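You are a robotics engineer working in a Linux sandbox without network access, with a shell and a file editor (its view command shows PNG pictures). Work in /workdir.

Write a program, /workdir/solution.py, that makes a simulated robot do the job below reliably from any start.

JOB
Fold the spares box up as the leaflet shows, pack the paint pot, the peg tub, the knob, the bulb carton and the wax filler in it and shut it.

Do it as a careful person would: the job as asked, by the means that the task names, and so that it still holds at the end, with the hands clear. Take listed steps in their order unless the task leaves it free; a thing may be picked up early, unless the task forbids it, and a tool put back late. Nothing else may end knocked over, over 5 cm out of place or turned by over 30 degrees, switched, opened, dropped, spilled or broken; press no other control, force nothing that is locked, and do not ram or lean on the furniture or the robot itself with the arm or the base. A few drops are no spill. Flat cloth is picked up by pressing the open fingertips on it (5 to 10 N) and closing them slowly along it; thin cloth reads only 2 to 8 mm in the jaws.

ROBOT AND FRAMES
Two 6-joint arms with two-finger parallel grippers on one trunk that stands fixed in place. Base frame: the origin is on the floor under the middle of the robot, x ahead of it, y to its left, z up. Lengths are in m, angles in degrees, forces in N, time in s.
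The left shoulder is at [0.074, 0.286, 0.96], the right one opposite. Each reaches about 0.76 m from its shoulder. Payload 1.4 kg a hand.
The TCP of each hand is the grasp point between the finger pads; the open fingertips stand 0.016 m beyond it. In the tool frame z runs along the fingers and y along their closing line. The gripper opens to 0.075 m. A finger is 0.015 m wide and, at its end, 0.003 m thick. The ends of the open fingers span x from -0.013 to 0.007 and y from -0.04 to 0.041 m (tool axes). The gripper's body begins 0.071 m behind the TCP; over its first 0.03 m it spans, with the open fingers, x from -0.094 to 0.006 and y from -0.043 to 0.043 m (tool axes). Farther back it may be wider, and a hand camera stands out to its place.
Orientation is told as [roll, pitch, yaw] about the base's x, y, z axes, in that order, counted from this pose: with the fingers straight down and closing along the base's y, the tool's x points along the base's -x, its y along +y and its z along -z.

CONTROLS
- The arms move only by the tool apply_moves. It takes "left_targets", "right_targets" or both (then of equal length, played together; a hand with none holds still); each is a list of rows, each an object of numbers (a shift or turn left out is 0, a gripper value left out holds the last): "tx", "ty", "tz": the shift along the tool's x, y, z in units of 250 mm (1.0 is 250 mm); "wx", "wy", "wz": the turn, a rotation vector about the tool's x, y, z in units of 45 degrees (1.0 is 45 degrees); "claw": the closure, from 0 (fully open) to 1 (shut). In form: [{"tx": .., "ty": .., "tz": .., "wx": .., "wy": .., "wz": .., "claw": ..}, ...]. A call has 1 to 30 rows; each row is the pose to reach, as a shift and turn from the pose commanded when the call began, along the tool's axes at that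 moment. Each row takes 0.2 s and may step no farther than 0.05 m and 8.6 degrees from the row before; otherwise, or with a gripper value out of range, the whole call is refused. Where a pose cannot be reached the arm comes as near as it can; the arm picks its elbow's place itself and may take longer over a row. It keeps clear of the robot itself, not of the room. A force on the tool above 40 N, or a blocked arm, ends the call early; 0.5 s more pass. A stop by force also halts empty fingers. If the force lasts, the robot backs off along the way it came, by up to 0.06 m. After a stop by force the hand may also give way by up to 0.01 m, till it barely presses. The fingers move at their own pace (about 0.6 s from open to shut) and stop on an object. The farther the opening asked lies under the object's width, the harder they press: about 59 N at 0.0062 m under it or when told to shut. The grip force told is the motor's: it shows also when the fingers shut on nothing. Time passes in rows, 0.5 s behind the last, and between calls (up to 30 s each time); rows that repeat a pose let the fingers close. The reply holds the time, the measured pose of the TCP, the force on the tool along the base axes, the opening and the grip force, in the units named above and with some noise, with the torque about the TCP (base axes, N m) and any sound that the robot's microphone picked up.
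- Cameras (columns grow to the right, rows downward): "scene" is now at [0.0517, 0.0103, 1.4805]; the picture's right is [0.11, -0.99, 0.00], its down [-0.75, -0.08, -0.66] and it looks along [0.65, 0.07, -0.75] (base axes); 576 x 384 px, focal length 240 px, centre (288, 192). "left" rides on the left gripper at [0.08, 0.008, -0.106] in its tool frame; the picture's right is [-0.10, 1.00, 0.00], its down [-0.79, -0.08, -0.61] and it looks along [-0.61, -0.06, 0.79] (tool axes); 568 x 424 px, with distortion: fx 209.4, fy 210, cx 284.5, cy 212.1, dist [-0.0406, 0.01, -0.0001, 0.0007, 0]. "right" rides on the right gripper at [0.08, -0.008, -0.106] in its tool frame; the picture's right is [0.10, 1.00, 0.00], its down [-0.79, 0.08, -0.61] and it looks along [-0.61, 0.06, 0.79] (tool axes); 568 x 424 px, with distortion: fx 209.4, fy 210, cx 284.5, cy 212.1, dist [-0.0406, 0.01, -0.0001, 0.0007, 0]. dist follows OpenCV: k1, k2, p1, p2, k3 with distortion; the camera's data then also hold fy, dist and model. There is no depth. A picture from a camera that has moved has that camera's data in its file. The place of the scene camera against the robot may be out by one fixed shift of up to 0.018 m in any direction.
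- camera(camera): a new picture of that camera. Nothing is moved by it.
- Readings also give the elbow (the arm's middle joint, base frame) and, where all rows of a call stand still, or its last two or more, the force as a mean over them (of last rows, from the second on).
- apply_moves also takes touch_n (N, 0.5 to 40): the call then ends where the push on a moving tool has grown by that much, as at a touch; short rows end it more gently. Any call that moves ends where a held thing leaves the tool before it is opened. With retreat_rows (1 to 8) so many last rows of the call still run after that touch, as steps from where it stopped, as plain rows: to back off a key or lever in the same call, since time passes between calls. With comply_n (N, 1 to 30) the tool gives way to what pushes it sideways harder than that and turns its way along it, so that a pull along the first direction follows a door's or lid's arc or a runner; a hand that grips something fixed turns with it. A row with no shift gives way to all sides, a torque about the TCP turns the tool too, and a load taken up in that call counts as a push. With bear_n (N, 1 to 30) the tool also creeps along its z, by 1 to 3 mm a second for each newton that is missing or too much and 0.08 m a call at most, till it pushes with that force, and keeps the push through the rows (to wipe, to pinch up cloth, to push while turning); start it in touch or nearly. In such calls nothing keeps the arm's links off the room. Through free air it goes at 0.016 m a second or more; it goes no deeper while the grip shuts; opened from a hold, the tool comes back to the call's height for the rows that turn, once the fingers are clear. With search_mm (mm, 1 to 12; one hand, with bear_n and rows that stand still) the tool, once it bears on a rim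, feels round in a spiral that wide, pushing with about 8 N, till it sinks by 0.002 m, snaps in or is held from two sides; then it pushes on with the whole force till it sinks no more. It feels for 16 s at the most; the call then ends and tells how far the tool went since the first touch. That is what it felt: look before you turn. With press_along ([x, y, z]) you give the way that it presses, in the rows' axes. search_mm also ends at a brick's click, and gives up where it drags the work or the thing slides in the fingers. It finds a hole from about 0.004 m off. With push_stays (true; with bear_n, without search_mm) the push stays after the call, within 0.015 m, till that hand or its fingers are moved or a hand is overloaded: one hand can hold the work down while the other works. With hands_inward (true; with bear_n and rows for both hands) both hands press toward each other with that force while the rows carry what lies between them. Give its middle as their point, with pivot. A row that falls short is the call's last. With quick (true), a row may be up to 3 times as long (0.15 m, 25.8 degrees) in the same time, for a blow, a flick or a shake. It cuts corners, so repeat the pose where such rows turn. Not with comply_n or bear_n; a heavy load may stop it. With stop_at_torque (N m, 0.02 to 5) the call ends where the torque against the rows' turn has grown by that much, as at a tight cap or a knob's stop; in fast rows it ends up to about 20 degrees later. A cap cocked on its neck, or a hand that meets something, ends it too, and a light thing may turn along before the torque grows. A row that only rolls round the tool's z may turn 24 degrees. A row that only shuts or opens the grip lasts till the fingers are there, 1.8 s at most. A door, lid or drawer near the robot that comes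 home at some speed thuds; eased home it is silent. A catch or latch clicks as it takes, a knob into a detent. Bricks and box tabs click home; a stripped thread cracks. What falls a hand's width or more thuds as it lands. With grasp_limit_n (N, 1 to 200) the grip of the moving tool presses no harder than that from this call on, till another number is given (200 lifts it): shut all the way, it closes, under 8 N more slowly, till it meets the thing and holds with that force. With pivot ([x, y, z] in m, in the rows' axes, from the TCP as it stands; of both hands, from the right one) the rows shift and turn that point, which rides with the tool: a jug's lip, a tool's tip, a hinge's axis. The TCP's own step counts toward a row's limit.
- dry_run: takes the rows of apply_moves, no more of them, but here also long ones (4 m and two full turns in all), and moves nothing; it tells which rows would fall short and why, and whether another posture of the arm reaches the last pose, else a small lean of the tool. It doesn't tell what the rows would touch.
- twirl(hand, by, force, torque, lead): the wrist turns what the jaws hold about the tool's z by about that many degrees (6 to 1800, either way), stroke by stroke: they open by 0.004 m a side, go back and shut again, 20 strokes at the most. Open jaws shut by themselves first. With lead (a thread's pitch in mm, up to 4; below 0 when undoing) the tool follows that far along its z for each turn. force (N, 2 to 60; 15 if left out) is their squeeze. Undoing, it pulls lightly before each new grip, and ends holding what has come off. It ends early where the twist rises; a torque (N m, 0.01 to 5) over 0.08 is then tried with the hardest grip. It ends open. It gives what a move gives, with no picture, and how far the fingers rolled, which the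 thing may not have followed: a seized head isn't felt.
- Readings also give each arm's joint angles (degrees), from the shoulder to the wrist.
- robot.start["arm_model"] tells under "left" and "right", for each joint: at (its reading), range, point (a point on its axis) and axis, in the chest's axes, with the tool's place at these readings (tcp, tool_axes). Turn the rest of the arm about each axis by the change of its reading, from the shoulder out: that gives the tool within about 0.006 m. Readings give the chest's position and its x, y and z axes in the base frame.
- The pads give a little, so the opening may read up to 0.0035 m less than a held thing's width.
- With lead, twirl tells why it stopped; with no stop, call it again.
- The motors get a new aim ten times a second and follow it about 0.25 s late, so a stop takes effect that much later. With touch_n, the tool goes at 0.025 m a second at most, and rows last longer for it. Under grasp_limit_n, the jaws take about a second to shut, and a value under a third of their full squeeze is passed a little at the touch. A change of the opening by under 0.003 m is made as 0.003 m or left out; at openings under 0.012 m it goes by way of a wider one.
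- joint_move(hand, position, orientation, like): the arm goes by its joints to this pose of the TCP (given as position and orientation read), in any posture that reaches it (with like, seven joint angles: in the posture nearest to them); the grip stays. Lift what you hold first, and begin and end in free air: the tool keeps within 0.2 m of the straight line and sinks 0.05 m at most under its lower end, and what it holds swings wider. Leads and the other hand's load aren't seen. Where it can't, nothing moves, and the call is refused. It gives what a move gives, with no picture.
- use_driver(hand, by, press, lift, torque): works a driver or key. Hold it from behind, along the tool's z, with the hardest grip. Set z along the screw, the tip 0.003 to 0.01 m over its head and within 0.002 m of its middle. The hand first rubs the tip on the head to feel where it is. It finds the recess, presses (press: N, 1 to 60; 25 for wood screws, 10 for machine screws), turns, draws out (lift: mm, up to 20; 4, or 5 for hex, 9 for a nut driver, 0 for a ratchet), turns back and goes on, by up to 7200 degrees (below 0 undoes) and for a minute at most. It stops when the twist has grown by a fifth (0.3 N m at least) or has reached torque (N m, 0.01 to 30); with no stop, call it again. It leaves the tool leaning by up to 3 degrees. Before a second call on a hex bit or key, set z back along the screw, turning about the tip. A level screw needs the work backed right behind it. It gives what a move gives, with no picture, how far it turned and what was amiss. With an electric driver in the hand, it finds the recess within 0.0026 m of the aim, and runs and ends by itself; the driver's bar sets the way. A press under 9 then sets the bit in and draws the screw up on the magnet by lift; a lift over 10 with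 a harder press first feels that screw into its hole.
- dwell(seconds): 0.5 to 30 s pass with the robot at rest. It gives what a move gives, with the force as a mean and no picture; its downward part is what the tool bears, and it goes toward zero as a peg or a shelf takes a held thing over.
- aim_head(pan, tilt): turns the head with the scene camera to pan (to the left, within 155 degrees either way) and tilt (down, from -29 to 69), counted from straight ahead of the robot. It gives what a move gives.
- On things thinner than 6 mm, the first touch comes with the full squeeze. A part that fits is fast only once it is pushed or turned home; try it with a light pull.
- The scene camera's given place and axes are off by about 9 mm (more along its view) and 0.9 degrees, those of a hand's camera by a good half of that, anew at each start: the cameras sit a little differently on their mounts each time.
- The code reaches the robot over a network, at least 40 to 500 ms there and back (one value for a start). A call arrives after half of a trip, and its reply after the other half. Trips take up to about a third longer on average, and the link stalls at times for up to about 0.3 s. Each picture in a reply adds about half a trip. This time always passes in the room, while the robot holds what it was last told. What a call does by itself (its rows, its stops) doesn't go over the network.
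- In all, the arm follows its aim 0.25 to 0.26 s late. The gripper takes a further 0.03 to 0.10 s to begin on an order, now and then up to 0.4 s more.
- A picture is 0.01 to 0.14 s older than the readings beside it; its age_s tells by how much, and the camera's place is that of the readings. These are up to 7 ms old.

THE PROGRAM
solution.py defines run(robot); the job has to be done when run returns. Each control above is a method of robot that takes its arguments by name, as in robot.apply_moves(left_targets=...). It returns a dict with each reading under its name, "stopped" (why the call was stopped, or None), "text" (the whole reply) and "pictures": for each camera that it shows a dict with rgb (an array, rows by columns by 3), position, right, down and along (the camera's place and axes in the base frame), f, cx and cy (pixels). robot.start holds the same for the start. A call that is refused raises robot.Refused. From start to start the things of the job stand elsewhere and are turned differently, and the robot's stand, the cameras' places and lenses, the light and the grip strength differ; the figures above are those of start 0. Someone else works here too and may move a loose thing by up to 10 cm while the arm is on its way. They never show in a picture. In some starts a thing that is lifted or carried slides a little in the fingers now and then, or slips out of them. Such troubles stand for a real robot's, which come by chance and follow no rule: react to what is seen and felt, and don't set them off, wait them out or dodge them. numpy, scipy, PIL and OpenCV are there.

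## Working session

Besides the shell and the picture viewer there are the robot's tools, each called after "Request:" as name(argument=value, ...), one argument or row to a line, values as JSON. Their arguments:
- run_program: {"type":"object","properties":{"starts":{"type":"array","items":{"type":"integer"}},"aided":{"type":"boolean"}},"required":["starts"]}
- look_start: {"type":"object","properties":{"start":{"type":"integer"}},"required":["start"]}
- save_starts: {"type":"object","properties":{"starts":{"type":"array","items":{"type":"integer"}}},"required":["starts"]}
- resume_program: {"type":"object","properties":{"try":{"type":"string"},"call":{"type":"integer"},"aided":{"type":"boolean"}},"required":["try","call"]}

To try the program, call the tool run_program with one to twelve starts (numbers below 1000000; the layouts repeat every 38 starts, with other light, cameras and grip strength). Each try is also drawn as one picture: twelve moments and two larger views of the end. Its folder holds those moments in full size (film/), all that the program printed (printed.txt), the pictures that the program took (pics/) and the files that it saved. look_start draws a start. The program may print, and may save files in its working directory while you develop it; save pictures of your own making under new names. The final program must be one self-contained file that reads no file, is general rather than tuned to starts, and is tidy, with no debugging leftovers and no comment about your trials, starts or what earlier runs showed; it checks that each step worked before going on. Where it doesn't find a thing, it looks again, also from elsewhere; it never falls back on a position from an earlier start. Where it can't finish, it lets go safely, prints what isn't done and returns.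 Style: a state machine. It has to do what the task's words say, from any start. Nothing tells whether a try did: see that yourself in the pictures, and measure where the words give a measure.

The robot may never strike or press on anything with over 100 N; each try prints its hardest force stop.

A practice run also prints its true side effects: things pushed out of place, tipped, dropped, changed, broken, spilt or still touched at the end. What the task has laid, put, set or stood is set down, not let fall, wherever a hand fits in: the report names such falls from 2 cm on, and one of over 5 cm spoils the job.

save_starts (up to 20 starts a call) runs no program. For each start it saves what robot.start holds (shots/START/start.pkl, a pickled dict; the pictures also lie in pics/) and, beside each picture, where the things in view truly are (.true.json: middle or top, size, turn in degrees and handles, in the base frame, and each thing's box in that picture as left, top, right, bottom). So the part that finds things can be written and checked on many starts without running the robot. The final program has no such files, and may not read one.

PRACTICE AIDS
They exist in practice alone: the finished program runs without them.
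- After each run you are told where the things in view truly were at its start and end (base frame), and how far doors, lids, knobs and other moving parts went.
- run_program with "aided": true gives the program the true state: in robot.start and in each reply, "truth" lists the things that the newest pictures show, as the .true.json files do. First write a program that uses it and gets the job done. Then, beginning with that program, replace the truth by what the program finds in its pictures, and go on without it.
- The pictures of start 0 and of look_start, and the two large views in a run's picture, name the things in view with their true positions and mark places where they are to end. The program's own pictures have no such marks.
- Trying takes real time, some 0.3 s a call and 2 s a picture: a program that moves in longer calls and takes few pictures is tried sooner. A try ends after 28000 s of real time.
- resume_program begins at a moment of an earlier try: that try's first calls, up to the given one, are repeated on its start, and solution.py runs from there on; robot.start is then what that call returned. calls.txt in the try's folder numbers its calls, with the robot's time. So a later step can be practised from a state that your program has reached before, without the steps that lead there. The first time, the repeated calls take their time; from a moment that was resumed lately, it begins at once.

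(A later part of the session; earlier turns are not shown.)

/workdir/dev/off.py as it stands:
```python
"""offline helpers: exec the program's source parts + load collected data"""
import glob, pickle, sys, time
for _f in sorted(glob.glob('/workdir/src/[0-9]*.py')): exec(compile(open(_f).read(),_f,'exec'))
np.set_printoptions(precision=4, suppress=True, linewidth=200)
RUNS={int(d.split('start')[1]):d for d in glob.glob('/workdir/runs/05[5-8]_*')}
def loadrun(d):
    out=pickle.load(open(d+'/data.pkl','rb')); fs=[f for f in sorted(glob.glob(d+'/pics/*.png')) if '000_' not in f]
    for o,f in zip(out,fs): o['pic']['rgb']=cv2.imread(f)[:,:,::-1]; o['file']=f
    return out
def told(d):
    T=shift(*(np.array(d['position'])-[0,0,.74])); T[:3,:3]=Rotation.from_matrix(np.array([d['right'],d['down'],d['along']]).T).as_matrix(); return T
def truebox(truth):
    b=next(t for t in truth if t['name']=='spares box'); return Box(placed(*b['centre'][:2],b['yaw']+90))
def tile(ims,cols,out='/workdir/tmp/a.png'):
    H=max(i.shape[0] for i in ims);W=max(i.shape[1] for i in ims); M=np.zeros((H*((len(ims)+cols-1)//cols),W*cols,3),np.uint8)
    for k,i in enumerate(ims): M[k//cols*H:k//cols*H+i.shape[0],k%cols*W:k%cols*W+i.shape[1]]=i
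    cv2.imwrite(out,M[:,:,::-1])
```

Request:
run_program(
  starts=[0,19,31,12,1,36],
  aided=true,
)

```text
start 0: the program ran to its end; ended at 1776 s after 848 calls; force stops 0; side effects: none; picture: runs/080_start0/film.png
truly, at the start (base frame, m): spares box middle [0.429, 0.099, 0.741], turned -107.0 degrees; paint pot middle [0.576, -0.233, 0.77], turned -67.0 degrees; spares box inside top [0.431, 0.098, 0.743], turned -107.0 degrees; peg tub middle [0.589, -0.319, 0.765], turned -67.0 degrees; knob middle [0.496, -0.268, 0.766], turned -67.0 degrees; bulb carton middle [0.501, -0.355, 0.768], turned -59.0 degrees; wax filler middle [0.409, -0.327, 0.762], turned -72.0 degrees; spares box right front ear middle [0.294, 0.004, 0.741], turned to -0.0 degrees (shut 90.0, open 0.0); spares box wall top middle [0.308, 0.136, 0.741], turned to -0.0 degrees (shut 90.0, open 0.0); spares box inner wall middle [0.283, 0.144, 0.741], turned to 0.0 degrees (shut 90.0, open 0.0); spares box front wall middle [0.334, 0.128, 0.741], turned to -0.0 degrees (shut 90.0, open 0.0); spares box right side middle [0.392, -0.026, 0.741], turned to 0.0 degrees (shut 90.0, open 0.0); spares box left front ear middle [0.369, 0.253, 0.741], turned to -0.0 degrees (shut 90.0, open 0.0); spares box right back ear middle [0.487, -0.054, 0.741], turned to 0.0 degrees (shut 90.0, open 0.0); spares box back wall middle [0.525, 0.07, 0.741], turned to -0.0 degrees (shut 90.0, open 0.0); spares box left side middle [0.467, 0.223, 0.741], turned to 0.0 degrees (shut 90.0, open 0.0)
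truly, at the end (base frame, m): spares board middle [0.507, -0.309, 0.746], turned -67.0 degrees
truly, parts that move: spares box right front ear turns from 90 (shut) to 0 (open) degrees: -0 at the start, -1.1 to 139.1 on the way, 89.6 at the end; spares box wall top turns from 90 (shut) to 0 (open) degrees: -0 at the start, -0 to 98.5 on the way, 80.1 at the end; spares box inner wall turns from 90 (shut) to 0 (open) degrees: 0 at the start, 0 to 108.5 on the way, 98.9 at the end; spares box front wall turns from 90 (shut) to 0 (open) degrees: -0 at the start, -0 to 91 on the way, 89.5 at the end; spares box right side turns from 90 (shut) to 0 (open) degrees: 0 at the start, 0 to 135.1 on the way, 89.6 at the end; spares box left front ear turns from 90 (shut) to 0 (open) degrees: -0 at the start, -2.1 to 138.7 on the way, 89.6 at the end; spares box right back ear turns from 90 (shut) to 0 (open) degrees: 0 at the start, -1.1 to 137.8 on the way, 90 at the end; spares box back wall turns from 90 (shut) to 0 (open) degrees: -0 at the start, -3.6 to 90.5 on the way, 87.3 at the end

start 19: the program ran to its end; ended at 670 s after 235 calls; force stops 0; side effects: none; picture: runs/080_start19/film.png
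truly, at the start (base frame, m): spares box middle [0.338, 0.176, 0.741], turned -81.0 degrees; paint pot middle [0.496, -0.001, 0.77], turned 11.0 degrees; spares box inside top [0.339, 0.176, 0.743], turned -81.0 degrees; peg tub middle [0.583, -0.006, 0.765], turned 11.0 degrees; knob middle [0.513, -0.087, 0.766], turned 11.0 degrees; bulb carton middle [0.599, -0.1, 0.768], turned 19.0 degrees; wax filler middle [0.553, -0.184, 0.762], turned 6.0 degrees; spares box right side middle [0.358, 0.047, 0.741], turned to 0.0 degrees (shut 90.0, open 0.0); spares box front wall middle [0.238, 0.16, 0.741], turned to -0.0 degrees (shut 90.0, open 0.0); spares box right front ear middle [0.256, 0.031, 0.741], turned to -0.0 degrees (shut 90.0, open 0.0); spares box wall top middle [0.212, 0.156, 0.741], turned to -0.0 degrees (shut 90.0, open 0.0); spares box inner wall middle [0.186, 0.152, 0.741], turned to -0.0 degrees (shut 90.0, open 0.0); spares box back wall middle [0.437, 0.191, 0.741], turned to -0.0 degrees (shut 90.0, open 0.0); spares box right back ear middle [0.456, 0.063, 0.741], turned to 0.0 degrees (shut 90.0, open 0.0); spares box left side middle [0.318, 0.304, 0.741], turned to 0.0 degrees (shut 90.0, open 0.0); spares box left front ear middle [0.216, 0.288, 0.741], turned to -0.0 degrees (shut 90.0, open 0.0)
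truly, at the end (base frame, m): spares box middle [0.401, 0.175, 0.742], turned -66.0 degrees; paint pot middle [0.498, -0.006, 0.77], turned 12.0 degrees; spares box inside top [0.402, 0.175, 0.743], turned -66.0 degrees; peg tub middle [0.584, -0.01, 0.765], turned 12.0 degrees; knob middle [0.516, -0.091, 0.766], turned 12.0 degrees; bulb carton middle [0.602, -0.103, 0.768], turned 20.0 degrees; wax filler middle [0.557, -0.188, 0.762], turned 7.0 degrees; spares box left side middle [0.348, 0.294, 0.742], turned to 1.0 degrees (shut 90.0, open 0.0); spares box left back ear middle [0.44, 0.334, 0.742], turned to 0.1 degrees (shut 90.0, open 0.0); spares box left front ear middle [0.255, 0.252, 0.742], turned to 0.8 degrees (shut 90.0, open 0.0); spares box left lid wing middle [0.534, 0.364, 0.742], turned to 0.0 degrees (shut 90.0, open 0.0)
truly, parts that move: spares box right side turns from 90 (shut) to 0 (open) degrees: 0 at the start, 0 to 135.3 on the way, 75.8 at the end; spares box front wall turns from 90 (shut) to 0 (open) degrees: -0 at the start, -0 to 2 on the way, 0.9 at the end; spares box right front ear turns from 90 (shut) to 0 (open) degrees: -0 at the start, -1.4 to 0.5 on the way, -1.4 at the end; spares box wall top turns from 90 (shut) to 0 (open) degrees: -0 at the start, -0 to -0 on the way, -0 at the end; spares box inner wall turns from 90 (shut) to 0 (open) degrees: -0 at the start, -0 to -0 on the way, -0 at the end; spares box back wall turns from 90 (shut) to 0 (open) degrees: -0 at the start, -0.6 to 13.1 on the way, -0 at the end; spares box right back ear turns from 90 (shut) to 0 (open) degrees: 0 at the start, -1.4 to 0.3 on the way, -1.4 at the end; spares box left side turns from 90 (shut) to 0 (open) degrees: 0 at the start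, 0 to 9.8 on the way, 1 at the end

start 31: the program ran to its end; ended at 2089 s after 985 calls; force stops 0; side effects: none; picture: runs/080_start31/film.png
truly, at the start (base frame, m): spares box middle [0.332, 0.071, 0.741], turned -109.0 degrees; paint pot middle [0.531, -0.229, 0.77], turned -103.0 degrees; spares box inside top [0.334, 0.071, 0.743], turned -109.0 degrees; peg tub middle [0.491, -0.306, 0.765], turned -103.0 degrees; knob middle [0.446, -0.21, 0.766], turned -103.0 degrees; bulb carton middle [0.399, -0.283, 0.768], turned -95.0 degrees; wax filler middle [0.341, -0.206, 0.762], turned -108.0 degrees; spares box front wall middle [0.237, 0.104, 0.741], turned to -0.0 degrees (shut 90.0, open 0.0); spares box wall top middle [0.212, 0.113, 0.741], turned to -0.0 degrees (shut 90.0, open 0.0); spares box right side middle [0.29, -0.052, 0.741], turned to 0.0 degrees (shut 90.0, open 0.0); spares box right front ear middle [0.193, -0.018, 0.741], turned to -0.0 degrees (shut 90.0, open 0.0); spares box inner wall middle [0.187, 0.121, 0.741], turned to -0.0 degrees (shut 90.0, open 0.0); spares box back wall middle [0.427, 0.039, 0.741], turned to -0.0 degrees (shut 90.0, open 0.0); spares box left side middle [0.374, 0.194, 0.741], turned to 0.0 degrees (shut 90.0, open 0.0); spares box right back ear middle [0.384, -0.084, 0.741], turned to 0.0 degrees (shut 90.0, open 0.0); spares box left front ear middle [0.278, 0.228, 0.741], turned to -0.0 degrees (shut 90.0, open 0.0)
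truly, at the end (base frame, m): spares box middle [0.397, 0.136, 0.741], turned -74.0 degrees; paint pot middle [0.39, 0.128, 0.761], turned -58.0 degrees; spares box inside top [0.399, 0.136, 0.743], turned -74.0 degrees; peg tub middle [0.491, -0.306, 0.765], turned -103.0 degrees; knob middle [0.438, 0.163, 0.757], turned -109.0 degrees; bulb carton middle [0.37, 0.188, 0.759], turned -163.0 degrees; wax filler middle [0.408, 0.075, 0.753], turned 16.0 degrees; spares box left lid wing middle [0.519, 0.279, 0.834], turned to 86.5 degrees (shut 90.0, open 0.0); spares box left side middle [0.367, 0.238, 0.765], turned to 88.8 degrees (shut 90.0, open 0.0); spares box left back ear middle [0.447, 0.235, 0.766], turned to 84.7 degrees (shut 90.0, open 0.0); spares board middle [0.432, -0.25, 0.746], turned -103.0 degrees; spares box wall top middle [0.327, 0.115, 0.789], turned to 77.7 degrees (shut 90.0, open 0.0); spares box inner wall middle [0.33, 0.116, 0.767], turned to 101.2 degrees (shut 90.0, open 0.0); spares box front wall middle [0.324, 0.114, 0.765], turned to 89.5 degrees (shut 90.0, open 0.0); spares box lid flap middle [0.603, 0.197, 0.883], turned to 69.0 degrees (shut 90.0, open 0.0)
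truly, parts that move: spares box front wall turns from 90 (shut) to 0 (open) degrees: -0 at the start, -0 to 91.2 on the way, 89.5 at the end; spares box wall top turns from 90 (shut) to 0 (open) degrees: -0 at the start, -0 to 98.5 on the way, 77.7 at the end; spares box right side turns from 90 (shut) to 0 (open) degrees: 0 at the start, 0 to 135.6 on the way, 89.1 at the end; spares box right front ear turns from 90 (shut) to 0 (open) degrees: -0 at the start, -1.7 to 138.8 on the way, 89.6 at the end; spares box inner wall turns from 90 (shut) to 0 (open) degrees: -0 at the start, -0 to 109.9 on the way, 101.2 at the end; spares box back wall turns from 90 (shut) to 0 (open) degrees: -0 at the start, -0.2 to 90.5 on the way, 40.9 at the end; spares box left side turns from 90 (shut) to 0 (open) degrees: 0 at the start, -0.1 to 135.5 on the way, 88.8 at the end; spares box right back ear turns from 90 (shut) to 0 (open) degrees: 0 at the start, -3 to 138.8 on the way, 85.1 at the end

start 12: the program ran to its end; ended at 2153 s after 1188 calls; force stops 0; side effects: none; picture: runs/080_start12/film.png
truly, at the start (base frame, m): spares box middle [0.418, 0.291, 0.741], turned -112.0 degrees; paint pot middle [0.64, -0.123, 0.77], turned -132.0 degrees; spares box inside top [0.419, 0.29, 0.743], turned -112.0 degrees; peg tub middle [0.567, -0.171, 0.765], turned -132.0 degrees; knob middle [0.575, -0.065, 0.766], turned -132.0 degrees; bulb carton middle [0.498, -0.106, 0.768], turned -124.0 degrees; wax filler middle [0.484, -0.011, 0.762], turned -137.0 degrees; spares box right side middle [0.369, 0.17, 0.741], turned to 0.0 degrees (shut 90.0, open 0.0); spares box right front ear middle [0.274, 0.208, 0.741], turned to -0.0 degrees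 (shut 90.0, open 0.0); spares box right back ear middle [0.462, 0.133, 0.741], turned to 0.0 degrees (shut 90.0, open 0.0); spares box front wall middle [0.325, 0.328, 0.741], turned to -0.0 degrees (shut 90.0, open 0.0); spares box back wall middle [0.511, 0.253, 0.741], turned to -0.0 degrees (shut 90.0, open 0.0); spares box wall top middle [0.3, 0.338, 0.741], turned to -0.0 degrees (shut 90.0, open 0.0); spares box inner wall middle [0.276, 0.348, 0.741], turned to 0.0 degrees (shut 90.0, open 0.0); spares box right lid wing middle [0.557, 0.105, 0.741], turned to 0.0 degrees (shut 90.0, open 0.0); spares box lid middle [0.599, 0.217, 0.741], turned to 0.0 degrees (shut 90.0, open 0.0)
truly, at the end (base frame, m): spares box middle [0.385, 0.138, 0.741], turned -57.0 degrees; paint pot middle [0.64, -0.123, 0.77], turned -132.0 degrees; spares box inside top [0.386, 0.139, 0.743], turned -57.0 degrees; peg tub middle [0.567, -0.171, 0.765], turned -132.0 degrees; knob middle [0.575, -0.065, 0.766], turned -132.0 degrees; bulb carton middle [0.498, -0.106, 0.768], turned -124.0 degrees; wax filler middle [0.484, -0.011, 0.762], turned -137.0 degrees; spares box left side middle [0.324, 0.232, 0.764], turned to 75.5 degrees (shut 90.0, open 0.0); spares box left back ear middle [0.403, 0.253, 0.771], turned to 80.3 degrees (shut 90.0, open 0.0); spares box left front ear middle [0.274, 0.167, 0.772], turned to 81.9 degrees (shut 90.0, open 0.0); spares box left lid wing middle [0.486, 0.346, 0.75], turned to 1.2 degrees (shut 90.0, open 0.0); spares box inner wall middle [0.29, 0.076, 0.807], turned to -0.4 degrees (shut 90.0, open 0.0)
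truly, parts that move: spares box right side turns from 90 (shut) to 0 (open) degrees: 0 at the start, 0 to 135.3 on the way, 74.2 at the end; spares box right front ear turns from 90 (shut) to 0 (open) degrees: -0 at the start, -1.3 to 139.5 on the way, 82.1 at the end; spares box right back ear turns from 90 (shut) to 0 (open) degrees: 0 at the start, -3.9 to 138.2 on the way, 80.5 at the end; spares box front wall turns from 90 (shut) to 0 (open) degrees: -0 at the start, -0 to 90.8 on the way, 51.1 at the end; spares box back wall turns from 90 (shut) to 0 (open) degrees: -0 at the start, -0 to 19.5 on the way, 4.4 at the end; spares box wall top turns from 90 (shut) to 0 (open) degrees: -0 at the start, -0 to 89.9 on the way, 24.6 at the end; spares box inner wall turns from 90 (shut) to 0 (open) degrees: 0 at the start, -4.7 to 13.1 on the way, -0.4 at the end; spares box right lid wing turns from 90 (shut) to 0 (open) degrees: 0 at the start, 0 to 1.5 on the way, 1.3 at the end

start 1: the program ran to its end; ended at 1924 s after 937 calls; force stops 0; side effects: none; picture: runs/080_start1/film.png
truly, at the start (base frame, m): spares box middle [0.437, 0.2, 0.741], turned -83.0 degrees; paint pot middle [0.531, -0.011, 0.77], turned -34.0 degrees; spares box inside top [0.439, 0.2, 0.743], turned -83.0 degrees; peg tub middle [0.588, -0.076, 0.765], turned -34.0 degrees; knob middle [0.482, -0.083, 0.766], turned -34.0 degrees; bulb carton middle [0.533, -0.154, 0.768], turned -26.0 degrees; wax filler middle [0.441, -0.18, 0.762], turned -39.0 degrees; spares box front wall middle [0.338, 0.187, 0.741], turned to -0.0 degrees (shut 90.0, open 0.0); spares box wall top middle [0.311, 0.184, 0.741], turned to -0.0 degrees (shut 90.0, open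 0.0); spares box inner wall middle [0.285, 0.181, 0.741], turned to 0.0 degrees (shut 90.0, open 0.0); spares box right front ear middle [0.352, 0.058, 0.741], turned to -0.0 degrees (shut 90.0, open 0.0); spares box left front ear middle [0.319, 0.316, 0.741], turned to -0.0 degrees (shut 90.0, open 0.0); spares box right side middle [0.454, 0.071, 0.741], turned to 0.0 degrees (shut 90.0, open 0.0); spares box left side middle [0.421, 0.329, 0.741], turned to 0.0 degrees (shut 90.0, open 0.0); spares box back wall middle [0.537, 0.213, 0.741], turned to -0.0 degrees (shut 90.0, open 0.0); spares board middle [0.514, -0.111, 0.746], turned -34.0 degrees
truly, at the end (base frame, m): spares box left lid wing middle [0.387, 0.216, 0.768], turned to 87.7 degrees (shut 90.0, open 0.0); spares box left side middle [0.381, 0.216, 0.765], turned to 89.6 degrees (shut 90.0, open 0.0)
truly, parts that move: spares box front wall turns from 90 (shut) to 0 (open) degrees: -0 at the start, -0 to 90.8 on the way, 89.5 at the end; spares box wall top turns from 90 (shut) to 0 (open) degrees: -0 at the start, -1.2 to 97.4 on the way, 78.8 at the end; spares box inner wall turns from 90 (shut) to 0 (open) degrees: 0 at the start, -0.9 to 109.6 on the way, 100.2 at the end; spares box right front ear turns from 90 (shut) to 0 (open) degrees: -0 at the start, -1.4 to 138.4 on the way, 89.6 at the end; spares box left front ear turns from 90 (shut) to 0 (open) degrees: -0 at the start, -1.2 to 138.3 on the way, 89.6 at the end; spares box right side turns from 90 (shut) to 0 (open) degrees: 0 at the start, 0 to 135.2 on the way, 89.6 at the end; spares box left side turns from 90 (shut) to 0 (open) degrees: 0 at the start, 0 to 135.1 on the way, 89.6 at the end; spares box back wall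 turns from 90 (shut) to 0 (open) degrees: -0 at the start, -2.6 to 90.5 on the way, 87.4 at the end

start 36: the program ran to its end; ended at 602 s after 258 calls; force stops 6, the hardest at 44 N; side effects: none; picture: runs/080_start36/film.png
truly, at the start (base frame, m): spares box middle [0.373, 0.126, 0.741], turned -41.0 degrees; paint pot middle [0.653, -0.179, 0.77], turned 165.0 degrees; spares box inside top [0.374, 0.127, 0.743], turned -41.0 degrees; peg tub middle [0.578, -0.136, 0.765], turned 165.0 degrees; knob middle [0.676, -0.095, 0.766], turned 165.0 degrees; bulb carton middle [0.604, -0.045, 0.768], turned 173.0 degrees; wax filler middle [0.683, 0.01, 0.762], turned 160.0 degrees; spares box left side middle [0.275, 0.211, 0.741], turned to 0.0 degrees (shut 90.0, open 0.0); spares box left front ear middle [0.208, 0.133, 0.741], turned to -0.0 degrees (shut 90.0, open 0.0); spares box front wall middle [0.308, 0.05, 0.741], turned to -0.0 degrees (shut 90.0, open 0.0); spares box wall top middle [0.29, 0.03, 0.741], turned to -0.0 degrees (shut 90.0, open 0.0); spares box left back ear middle [0.34, 0.286, 0.741], turned to 0.0 degrees (shut 90.0, open 0.0); spares box back wall middle [0.439, 0.202, 0.741], turned to -0.0 degrees (shut 90.0, open 0.0); spares box inner wall middle [0.273, 0.01, 0.741], turned to 0.0 degrees (shut 90.0, open 0.0); spares box right side middle [0.472, 0.041, 0.741], turned to 0.0 degrees (shut 90.0, open 0.0); spares box right front ear middle [0.405, -0.037, 0.741], turned to -0.0 degrees (shut 90.0, open 0.0)
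truly, at the end (base frame, m): spares box middle [0.37, 0.121, 0.742], turned -49.0 degrees; paint pot middle [0.653, -0.179, 0.77], turned 165.0 degrees; spares box inside top [0.372, 0.123, 0.743], turned -49.0 degrees; peg tub middle [0.578, -0.136, 0.765], turned 165.0 degrees; knob middle [0.676, -0.095, 0.766], turned 165.0 degrees; bulb carton middle [0.604, -0.045, 0.768], turned 173.0 degrees; wax filler middle [0.683, 0.01, 0.762], turned 160.0 degrees; box leaflet middle [0.362, 0.639, 0.873], turned -40.0 degrees; spares box left back ear middle [0.36, 0.285, 0.742], turned to 0.1 degrees (shut 90.0, open 0.0); spares box left lid wing middle [0.441, 0.342, 0.742], turned to 0.0 degrees (shut 90.0, open 0.0); spares box left side middle [0.285, 0.22, 0.742], turned to 1.0 degrees (shut 90.0, open 0.0); spares box left front ear middle [0.208, 0.152, 0.742], turned to 0.3 degrees (shut 90.0, open 0.0)
truly, parts that move: spares box left side turns from 90 (shut) to 0 (open) degrees: 0 at the start, 0 to 9.7 on the way, 1 at the end; spares box left front ear turns from 90 (shut) to 0 (open) degrees: -0 at the start, -0 to 0.3 on the way, 0.3 at the end; spares box front wall turns from 90 (shut) to 0 (open) degrees: -0 at the start, -0 to 2 on the way, 0.4 at the end; spares box wall top turns from 90 (shut) to 0 (open) degrees: -0 at the start, -0 to -0 on the way, 0 at the end; spares box left back ear turns from 90 (shut) to 0 (open) degrees: 0 at the start, 0 to 0.1 on the way, 0.1 at the end; spares box back wall turns from 90 (shut) to 0 (open) degrees: -0 at the start, -0.3 to 13.2 on the way, -0.1 at the end; spares box inner wall turns from 90 (shut) to 0 (open) degrees: 0 at the start, 0 to 0 on the way, -0 at the end; spares box right side turns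 from 90 (shut) to 0 (open) degrees: 0 at the start, 0 to 136.6 on the way, 80.5 at the end
```

```bash
cd /workdir && dev/sm 080 | cut -c1-900; cat tmp/p1.out; dev/lg 080_start19 | cut -c1-200 | head -30;  dev/lg 080_start36 | cut -c1-200 | head -30
```

```text
0: LS RS LFE RFE RBE LBE FW IW [a move was stopped: out of reach] IW TK LW RW LW+ BW P P P P P LID Done: the box is folded, packed and shut. END #848 t=1776 cpu=100
1: RS LS LFE RFE LBE RBE FW IW LW TK RW LW+ RW+ BW P P P P P P P LID Done: the box is folded, packed and shut. END #937 t=1924 cpu=137
12: LS [right hand has slipped off card] LS [right hand has slipped off card] LS [right hand has slipped off card] LS RS LBE LFE RFE RBE FW IW [tabs did not click home] IW [tabs did not click home] IW [tabs did not click home] IW [tabs did not click home] IW [a move was stopped: stopped in row 1 (right hand): arm wa] IW give_up Not done: inner wall, lid flap, left lid wing, right lid wing, back wall, packing, shutting END #1188 t=2153 cpu=237
19: RS [no hand can slide box] [no hand can slide box] [no hand can slide box] [no hand can slide box] give_up Not done: left side, left front ear, left back ear, right front ear, right back ear, front wall, inner wall, l END #235 t=669 cpu=132
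31: LS RS LBE RFE LFE RBE FW IW [a move was stopped: out of reach] IW TK LW [a move was stopped: stopped in row 2 (left hand): held th] LW RW LW+ RW+ BW P P P P P [there is no room left in box] P [there is no room left in box] P [there is no room left in box] P [there is no room left in box] P [there is no room left in box] P [there is no room left in box] P [there is no room left in box] P [there is no room left in box] P [there is no room left in box] P [there is no room left in box] P [there is no room left in box] P [there is no room left in box] P [there is no room left in box] P [there is no room left in box] P [there is no room left in box] P [there is no room left in box] P [there is no room left in box] P [there is no room left in box] P [there is no room left in box] P [there is no room left in box] P [there is no room left in box] P [there is no room left in box] P [there is n
36: [a move was stopped: stopped in row 16 (left hand): force ] [a move was stopped: stopped in row 10 (left hand): force ] [a move was stopped: stopped in row 16 (left hand): force ] [a move was stopped: stopped in row 14 (left hand): force ] [a move was stopped: stopped in row 10 (left hand): force ] [a move was stopped: stopped in row 15 (left hand): force ] RS [a move was stopped: out of reach] RS give_up Not done: left side, left front ear, left back ear, right front ear, right back ear, front wall, inner wall, l END #258 t=601 cpu=57
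fine: 0 1 2 4 5 6 7 8 9 10 12 13 14 16 17 18 21 22 23 24 25 27 28 29 31 32 34 35 36 37
3: 
 RW 11 [ 34  22 -16] [38, 0, ('front', 0)]  R twist_up:157 far 11; L fold_lid:299 trunk 11; box 11; R fold_lid:298 room 11
11: 
 LID 8 [ 42   4 -26] [-1, 25, 20]  box 8; L tuck_fla:388 trunk 9; L let_go:71 j6 10
15: 
 LS 28 [40  8  0] [20, 0, 15, 0] !no hand can  R unpin:90 trunk 32; box 34
19: 
 LS 11 [40 13 28] [20, 0.04, 30, -0.045] !no hand can  box 11; R start_si:140 far 12; R take:61 room 12; L pin:81 trunk 14
20: 
 RS 14 [36 20 26] [38, -0.04, 15, 0.035] !no hand can  R fold_sid:186 room 14; L meet_edg:106 trunk 15; R twist_up:157 far 20; R twist_up:157 trunk 21
 LS 3 [40 13 30] [20, 0.04, 30, -0.045] !no hand can  R take:61 room 3; L pin:81 trunk 4; R start_si:140 far 7; box 11
26: 
 LS 25 [43 10 32] [30, 0.04, 30, -0.045] !no hand can  L fold_sid:179 room 25; R take:61 room 28; L fold_sid:182 j3 32
30: 
 RS 7 [37 20 20] [38, -0.04, 15, 0.035] !no hand can  box 7; R fold_sid:182 room 8; R twist_up:157 far 10; R twist_up:157 trunk 11
 LS -16 [39  1 20] [20, 0, 15, 0] !no hand can  box -16; L fold_sid:179 trunk -13; R start_si:140 j4 -8
 RBE 2 [35 22  4] [20, 20]  L let_go:71 room 2; L let_go:71 trunk 2; R fold_ear:213 far 3; box 4
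 RW 1 [30 16 18] [38, 0, ('side', -10)]  R fold_lid:303 room 1; L fold_lid:299 trunk 5
33: 
 LS 4 [39 16 30] [20, 0.04, 30, -0.045] !no hand can  box 4; L pin:81 trunk 5; R start_si:140 far 6; R take:61 room 8
 RW 11 [31 11 38] [38, 0, ('side', -10)]  R fold_lid:303 room 11; R twist_up:157 far 12; L fold_lid:299 trunk 13
--- runs/080_start19
== survey #0 t=0
gauge (-0.011 0.002 0.1)
== calibrate #4 t=9
 inspect #48 (0.327 0.178 8.9) err -0 -0 0.2   
  choose 1 room 15 (0.382 0.208 14) 20 0 30 0
  choose -1 room 20 (0.360 0.175 26) 30 -0.04 15 0.035
 inspect #69 (0.342 0.164 14.5) err 0 -0 0.1   
  choose 1 room 15 (0.382 0.208 14) 20 0 30 0
  choose -1 room 20 (0.360 0.175 26) 30 -0.04 15 0.035
 inspect #90 (0.352 0.167 17.4) err -0 1 0.3   
  choose 1 room 15 (0.382 0.208 14) 20 0 30 0
  choose -1 room 20 (0.360 0.175 26) 30 -0.04 15 0.035
 inspect #111 (0.360 0.172 23.1) err -0 1 -0.0   
  choose 1 room 15 (0.382 0.208 14) 20 0 30 0
  choose -1 room 23 (0.373 0.184 22) 38 -0.04 15 0.035
 inspect #132 (0.375 0.182 22.1) err -0 0 0.1   
== right side #132 t=372 (0.375 0.182 22.2) 38 -0.04 15 0.035
 inspect #175 (0.381 0.190 22.8) err -1 1 -0.2  RS=80 
  choose 1 room 11 (0.401 0.137 28) 20 0.04 30 -0.045
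 inspect #191 (0.388 0.179 23.8) err -1 1 -0.1   
  choose 1 room 11 (0.396 0.132 26) 20 0.04 30 -0.045
 inspect #207 (0.390 0.177 23.8) err -2 2 -0.1   
  choose 1 room 11 (0.396 0.132 26) 20 0.04 30 -0.045
Setback: no hand can slide the box.
== recover #207 t=570
 inspect #214 (0.390 0.177 23.8) err -2 2 -0.1   
  choose 1 room 11 (0.396 0.132 26) 20 0.04 30 -0.045
Setback: no hand can slide the box.
== recover #214 t=595
--- runs/080_start36
== survey #0 t=0
gauge (-0.003 0.003 -1.5)
== calibrate #4 t=8
 inspect #47 (0.373 0.120 47.8) err 1 -1 0.1   
  choose 1 room 28 (0.457 0.184 24) 30 0 30 0
  #60 apply_moves stopped in row 16 (left hand): the force on the tool passed its limit at 40 N (the readings are from after the stop); the commanded pose is now the measured one 
Setback: a move was stopped: stopped in row 16 (left hand): the force on the tool passed its limit at 40 N (the readings are from after the stop); the commanded pose is now the measured one.
== recover #60 t=130
 inspect #72 (0.385 0.123 47.2) err 0 -1 0.2   
  choose 1 room 28 (0.457 0.184 24) 30 0 30 0
  #85 apply_moves stopped in row 10 (left hand): the force on the tool passed its limit at 44 N (the readings are from after the stop); the commanded pose is now the measured one 
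Setback: a move was stopped: stopped in row 10 (left hand): the force on the tool passed its limit at 44 N (the readings are from after the stop); the commanded pose is now the measured one.
== recover #85 t=187
 inspect #96 (0.378 0.136 47.1) err 0 -0 -0.2   
  choose 1 room 28 (0.457 0.184 24) 30 0 30 0
  #109 apply_moves stopped in row 16 (left hand): the force on the tool passed its limit at 44 N (the readings are from after the stop); the commanded pose is now the measured one 
Setback: a move was stopped: stopped in row 16 (left hand): the force on the tool passed its limit at 44 N (the readings are from after the stop); the commanded pose is now the measured one.
== recover #109 t=244
 inspect #121 (0.380 0.145 45.1) err 0 0 0.1   
  choose 1 room 28 (0.457 0.184 24) 30 0 30 0
 look #127 (0.380 0.145 45.1) err 0 3 0.3   
  #134 apply_moves stopped in row 14 (left hand): the force on the tool passed its limit at 42 N (the readings are from after the stop); the commanded pose is now the measured one 
Setback: a move was stopped: stopped in row 14 (left hand): the force on the tool passed its limit at 42 N (the readings are from after the stop); the commanded pose is now the measured one.
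== recover #134 t=301
 inspect #145 (0.379 0.150 45.1) err 1 -0 -0.0   
  choose 1 room 28 (0.457 0.184 24) 30 0 30 0
  #158 apply_moves stopped in row 10 (left hand): the force on the tool passed its limit at 42 N (the readings are from after the stop); the commanded pose is now the measured one 
Setback: a move was stopped: stopped in row 10 (left hand): the force on the tool passed its limit at 42 N (the readings are from after the stop); the commanded pose is now the measured one.
== recover #158 t=355
```

```bash
cd /workdir && cat tmp/a1.py | head -20; python3 tmp/a1.py 080_start36:48-62; sed -n 30,60p runs/080_start36/log.txt | cut -c1-160
```

```text
import sys,pickle,glob,zlib
exec(open('dev/off.py').read())
for run,lo,hi in [(a.split(':')[0],*map(int,a.split(':')[1].split('-'))) for a in sys.argv[1:]]:
    d=glob.glob('runs/'+run)[0]; print(run)
    L=pickle.load(open(d+'/looks.pkl','rb')); M=pickle.load(open(d+'/moves.pkl','rb'))
    ev=[]
    for l in L:
        c=l['pics'][0]['call']
        if lo<=c<=hi: ev.append((c,'%s %s %s'%(l['kind'],np.round(place_of(l['truth'][0]),3) if l['truth'][0] is not None else None,{k:round(v,1) for k,v in l['truth'][1].items() if abs(v)>.5})))
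    for n,side,cmd,rd,F,T in M:
        if lo<=n<=hi: ev.append((n,'%s cmd %s lag %s F %s'%('LR'[side<0],np.round(cmd[:3,3],3),np.int32(np.round((rd-cmd)[:3,3]*1e3)),np.int32(F))))
    for e in sorted(ev,key=lambda e:e[0]): print(' ',*e)
080_start36
  48 L cmd [0.31  0.248 0.061] lag [1 2 2] F [0 0 0]
  49 look [ 0.373  0.12  47.779] {}
  51 R cmd [0.494 0.05  0.058] lag [1 1 1] F [0 0 0]
  52 look [ 0.373  0.12  47.757] {}
  54 L cmd [0.308 0.252 0.023] lag [ 2 -1  2] F [-1  0  0]
  55 L cmd [0.299 0.252 0.006] lag [3 0 5] F [-1  0  6]
  56 L cmd [0.319 0.236 0.008] lag [-16  14   0] F [-2  1  9]
  57 R cmd [0.493 0.054 0.02 ] lag [2 0 3] F [0 0 0]
  58 R cmd [ 0.487  0.046 -0.007] lag [ 4  4 17] F [-6 -2  4]
  59 R cmd [ 0.468  0.061 -0.007] lag [21 -8 17] F [ 2 -1  5]
  60 L cmd [0.308 0.245 0.005] lag [0 0 0] F [-3  0  4]
  60 R cmd [0.506 0.098 0.012] lag [0 0 0] F [-1 -2  0]
  61 R cmd [0.503 0.075 0.105] lag [-2  0 -2] F [0 0 0]
  62 L cmd [0.319 0.245 0.104] lag [15  2 -4] F [ 1  0 -1]
 inspect #169 (0.375 0.155 44.9) err 0 -1 0.2   
  choose 1 room 28 (0.457 0.184 24) 30 0 30 0
  #182 apply_moves stopped in row 15 (left hand): the force on the tool passed its limit at 41 N (the readings are from after the stop); the commanded pose is n
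Setback: a move was stopped: stopped in row 15 (left hand): the force on the tool passed its limit at 41 N (the readings are from after the stop); the commanded
== recover #182 t=411
 inspect #193 (0.382 0.157 43.5) err 0 -0 0.1   
  choose 1 room 28 (0.457 0.184 24) 30 0 30 0
== right side #193 t=439 (0.383 0.156 43.6) 20 -0.04 15 0
  #201 apply_moves  left hand out of reach, approached as far as the arm can: row 4 (row 4: the arm would meet the robot's body; short by 0.005 m and 1.0 degree
Setback: a move was stopped: out of reach.
== recover #201 t=462
 inspect #215 (0.366 0.114 38.7) err 1 -0 0.2   
== right side #215 t=499 (0.366 0.113 38.9) 20 0 0 0.035
 inspect #258 (0.370 0.115 39.6) err 0 -1 -0.1  RS=80 
  choose 1 room 23 (0.438 0.108 32) 30 0.04 30 -0.045
== give_up #258 t=601
Not done: left side, left front ear, left back ear, right front ear, right back ear, front wall, inner wall, lid flap, left lid wing, right lid wing, back wall,
END #258 t=601 cpu=57
```

```bash
cd /workdir && dev/lg 080_start12 | cut -c1-170 | head -42; grep -n "out of reach" -B3 runs/080_start{0,31,36}/log.txt | cut -c1-420
```

```text
--- runs/080_start12
== survey #0 t=0
gauge (0.018 0.012 -0.4)
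== calibrate #4 t=7
 inspect #46 (0.438 0.300 -22.4) err 1 1 -0.0   
  choose 1 room 17 (0.414 0.213 12) 20 0 30 0
  choose -1 room 16 (0.392 0.204 22) 38 -0.04 15 0.035
 look #49 (0.438 0.300 -22.4) err -2 -4 -0.3   
 inspect #67 (0.411 0.212 9.8) err -0 -1 -0.3   
  choose 1 room 17 (0.414 0.213 12) 20 0 30 0
  choose -1 room 16 (0.392 0.204 22) 38 -0.04 15 0.035
 inspect #88 (0.416 0.215 11.8) err 0 -0 -0.1   
== left side #88 t=208 (0.416 0.214 11.7) 20 0 30 0
Setback: the right hand has slipped off the card.
== recover #98 t=236
 inspect #110 (0.410 0.218 12.4) err -0 0 -0.1   
== left side #110 t=265 (0.410 0.218 12.3) 20 0 30 0
Setback: the right hand has slipped off the card.
== recover #120 t=292
 inspect #132 (0.405 0.219 12.9) err -0 0 -0.3   
  choose 1 room 17 (0.414 0.213 12) 20 0 30 0
  choose -1 room 16 (0.392 0.204 22) 38 -0.04 15 0.035
 inspect #153 (0.412 0.223 12.6) err -0 -2 -0.4   
  choose 1 room 17 (0.414 0.213 12) 20 0 30 0
  choose -1 room 16 (0.392 0.204 22) 38 -0.04 15 0.035
 inspect #174 (0.415 0.220 12.4) err -0 -2 -0.3   
  choose 1 room 17 (0.414 0.213 12) 20 0 30 0
  choose -1 room 16 (0.392 0.204 22) 38 -0.04 15 0.035
 inspect #195 (0.416 0.218 12.1) err 0 -0 -0.1   
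  choose 1 room 17 (0.414 0.213 12) 20 0 30 0
  choose -1 room 16 (0.392 0.204 22) 38 -0.04 15 0.035
 inspect #216 (0.416 0.218 12.1) err 0 -1 -0.2   
  choose 1 room 17 (0.414 0.213 12) 20 0 30 0
  choose -1 room 16 (0.392 0.204 22) 38 -0.04 15 0.035
== left side #216 t=535 (0.416 0.216 11.8) 20 0 30 0
Setback: the right hand has slipped off the card.
== recover #226 t=574
 inspect #238 (0.410 0.221 12.4) err -0 -1 -0.1   
  choose 1 room 17 (0.414 0.213 12) 20 0 30 0
  choose -1 room 16 (0.392 0.204 22) 38 -0.04 15 0.035
== left side #238 t=603 (0.410 0.219 12.3) 20 0 30 0
 look #261 (0.410 0.221 12.4) err 4 1 -0.1   
runs/080_start0/log.txt-24-== front wall #297 t=675 (0.404 0.031 7.4) 1 0.09 -15
runs/080_start0/log.txt-25- inspect #315 (0.405 0.030 6.6) err -3 1 -0.4  FW=44 
runs/080_start0/log.txt-26-== inner wall #315 t=725 (0.402 0.031 6.2) -1 10 0
runs/080_start0/log.txt:27:  #331 apply_moves  right hand out of reach, approached as far as the arm can: row 1 (row 1: the arm would meet the other arm; short by 0.005 m and 0.0 degrees)
runs/080_start0/log.txt:28:Setback: a move was stopped: out of reach.
--
runs/080_start31/log.txt-28-  choose room 28 (0.419 0.108 -8) -1 10 0
runs/080_start31/log.txt-29- inspect #331 (0.420 0.105 -7.6) err -1 3 -0.5   
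runs/080_start31/log.txt-30-== inner wall #331 t=734 (0.419 0.107 -8.1) -1 10 0
runs/080_start31/log.txt:31:  #343 apply_moves  right hand out of reach, approached as far as the arm can: row 1 (row 1: the arm would meet the other arm; short by 0.008 m and 1.0 degrees)
runs/080_start31/log.txt:32:Setback: a move was stopped: out of reach.
--
runs/080_start36/log.txt-35- inspect #193 (0.382 0.157 43.5) err 0 -0 0.1   
runs/080_start36/log.txt-36-  choose 1 room 28 (0.457 0.184 24) 30 0 30 0
runs/080_start36/log.txt-37-== right side #193 t=439 (0.383 0.156 43.6) 20 -0.04 15 0
runs/080_start36/log.txt:38:  #201 apply_moves  left hand out of reach, approached as far as the arm can: row 4 (row 4: the arm would meet the robot's body; short by 0.005 m and 1.0 degrees)
runs/080_start36/log.txt:39:Setback: a move was stopped: out of reach.
```

```bash
cd /workdir && python3 tmp/a1.py 080_start12:88-99 080_start12:238-252 080_start0:47-62; grep -n "def slide_blank\|def slide" -A32 tmp/src_079/7_performer.py | sed -n 1,60p; for k in 12 15; do sed -n 4,22p runs/079_start$k/log.txt | cut -c1-120; done
```

```text
080_start12
  89 R cmd [0.423 0.076 0.069] lag [-2 -2  1] F [0 0 0]
  90 L cmd [0.354 0.334 0.059] lag [ 0  2 -1] F [-2  0  0]
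  91 look [ 0.416  0.215 11.78 ] {}
  93 L cmd [0.375 0.318 0.014] lag [ 0 -1  2] F [-1  0  0]
  94 L cmd [ 0.336  0.33  -0.026] lag [29 -7 28] F [-1  0 20]
  95 R cmd [0.425 0.077 0.022] lag [0 2 2] F [ 0 -1  1]
  96 R cmd [ 0.414  0.066 -0.006] lag [ 7  7 15] F [0 0 4]
  97 R cmd [0.401 0.141 0.02 ] lag [ 20 -42  -9] F [ -1 -10   2]
  98 R cmd [0.383 0.218 0.171] lag [ 4 -2  2] F [-2 -6 -1]
  99 L cmd [0.355 0.332 0.1  ] lag [-20   0 -29] F [0 0 0]
080_start12
  239 R cmd [0.419 0.081 0.069] lag [-1 -1  1] F [0 0 0]
  240 L cmd [0.347 0.338 0.059] lag [-3  4 -3] F [1 0 1]
  241 look [ 0.41   0.221 12.403] {}
  243 L cmd [0.368 0.322 0.014] lag [-7  0 -4] F [0 0 0]
  244 L cmd [ 0.33   0.334 -0.025] lag [28 -8 27] F [-1  1 26]
  245 R cmd [0.421 0.081 0.022] lag [-1  2  3] F [0 0 0]
  246 R cmd [ 0.41   0.07  -0.006] lag [ 5  7 15] F [-4 -3  5]
  247 R cmd [0.396 0.145 0.02 ] lag [ 19 -41  -8] F [ 1 -7  1]
  248 R cmd [0.378 0.222 0.171] lag [ 25 -44  18] F [ -1 -10   3]
  250 R cmd [0.409 0.142 0.038] lag [  7 -38 -15] F [ 0 -6  1]
  251 R cmd [0.422 0.081 0.069] lag [ 0 -1 -7] F [0 0 0]
  252 L cmd [0.368 0.322 0.004] lag [-9  1  0] F [-2  2  6]
080_start0
  48 L cmd [0.507 0.211 0.061] lag [-1  3  2] F [-4  0  1]
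  49 look [  0.423   0.124 -16.261] {}
  51 R cmd [ 0.428 -0.037  0.061] lag [0 0 2] F [ 0 -1  0]
  52 look [  0.423   0.124 -16.416] {}
  54 L cmd [0.508 0.213 0.023] lag [3 1 2] F [0 0 0]
  55 L cmd [0.499 0.216 0.001] lag [ 5 -2  8] F [-1  0  2]
  56 L cmd [0.492 0.194 0.002] lag [12 15  7] F [1 2 3]
  57 R cmd [ 0.429 -0.035  0.023] lag [3 0 3] F [0 0 1]
  58 R cmd [ 0.42  -0.043  0.   ] lag [ 5  4 10] F [-2 -1  4]
  59 R cmd [ 0.428 -0.02   0.003] lag [ -3 -17   5] F [ 0 -2  3]
  60 L cmd [0.484 0.12  0.009] lag [13 25  1] F [-2  3  1]
  60 R cmd [ 0.44  -0.053  0.018] lag [ -4 -13  -4] F [ 0 -1  0]
  61 L cmd [0.502 0.156 0.071] lag [-1  1 -5] F [ 0  0 -1]
  61 R cmd [ 0.427 -0.091  0.07 ] lag [-2  0 -4] F [0 0 0]
  62 R cmd [ 0.37  -0.264  0.273] lag [ 1  0 -3] F [0 0 0]
145:    def slide(self, goal):
146-        """Slide the box towards a place, as far as the hands can without a new hold."""
147-        holds, reads, path = self.planner.slide_holds(self.box, self.planner.slide_path(self.box, goal))
148-        for side, hold in holds.items():
149-            if reads:
150-                take(self, side, hold, 0.04, reads)
151-            else:
152-                pin(self, side, hold, 3)
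153-        path += (place_of(self.box.pose) - path[0]) * np.linspace(1, 0, len(path))[:, None]
154-        aims = {}
155-        for side, hold in holds.items():
156-            poses = placed(*path.T) @ hold
157-            drag = 1.5 * unit(np.gradient(poses[:, :3, 3], axis=0)) - 3 * Z
158-            aims[side] = poses if reads else self.rig.arms[side].pushing(poses, drag)
159-        self.rig.move_together(aims, step=0.015)
160-        self.box = self.box.changed(pose=placed(*path[-1]))
161-        for side, hold in holds.items():
162-            (let_go if reads else unpin)(self, side, hold)
163-
164-
 inspect #45 (0.435 0.297 -22.4) err -1 -1 -0.0   
  choose 1 room 26 (0.438 0.242 8) 20 0 30 0
 look #53 (0.435 0.297 -22.4) err 3 -1 0.1   
 inspect #65 (0.445 0.265 -12.6) err -1 -2 -0.1   
  choose 1 room 26 (0.438 0.242 8) 20 0 30 0
 inspect #85 (0.443 0.263 -11.4) err -1 -1 0.0   
  choose 1 room 26 (0.438 0.242 8) 20 0 30 0
 inspect #105 (0.444 0.262 -10.2) err -1 -1 -0.1   
  choose 1 room 26 (0.438 0.242 8) 20 0 30 0
 inspect #125 (0.444 0.260 -9.0) err -0 -1 -0.1   
  choose 1 room 26 (0.438 0.242 8) 20 0 30 0
 look #133 (0.444 0.260 -9.1) err 4 -0 0.0   
 inspect #145 (0.444 0.259 -8.1) err -1 -1 -0.2   
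  choose 1 room 26 (0.438 0.242 8) 20 0 30 0
== left side #145 t=261 (0.443 0.258 -8.2)
== give_up #145 t=261
Not done: left side.
END #145 t=261 cpu=25
 inspect #45 (0.414 0.153 54.7) err -0 -1 0.1   
  not seen wax filler 1 None #45
  choose 1 room 28 (0.401 0.089 0) 20 0 15 0
 inspect #65 (0.397 0.101 39.2) err -16 -2 -17.2   
  choose 1 room 28 (0.401 0.089 0) 20 0 15 0
 inspect #85 (0.398 0.083 34.1) err -22 2 -14.3   
  choose 1 room 28 (0.401 0.089 0) 20 0 15 0
 inspect #105 (0.410 0.076 26.0) err -18 1 -13.4   
  choose 1 room 28 (0.419 0.050 8) 20 0 15 0
 inspect #125 (0.414 0.055 20.4) err 1 -2 0.1   
  choose 1 room 28 (0.419 0.050 8) 20 0 15 0
 inspect #145 (0.422 0.049 17.9) err 0 -1 -0.0   
  choose 1 room 28 (0.419 0.050 8) 20 0 15 0
== left side #145 t=278 (0.422 0.048 17.9) 20 0 15 0
Setback: the jaws read 0 mm where they should hold the card.
== recover #173 t=341
 inspect #182 (0.418 0.038 17.9) err 0 -2 -0.1  LS=4 
  not seen knob 1 None #182
  not seen wax filler 1 None #182
```

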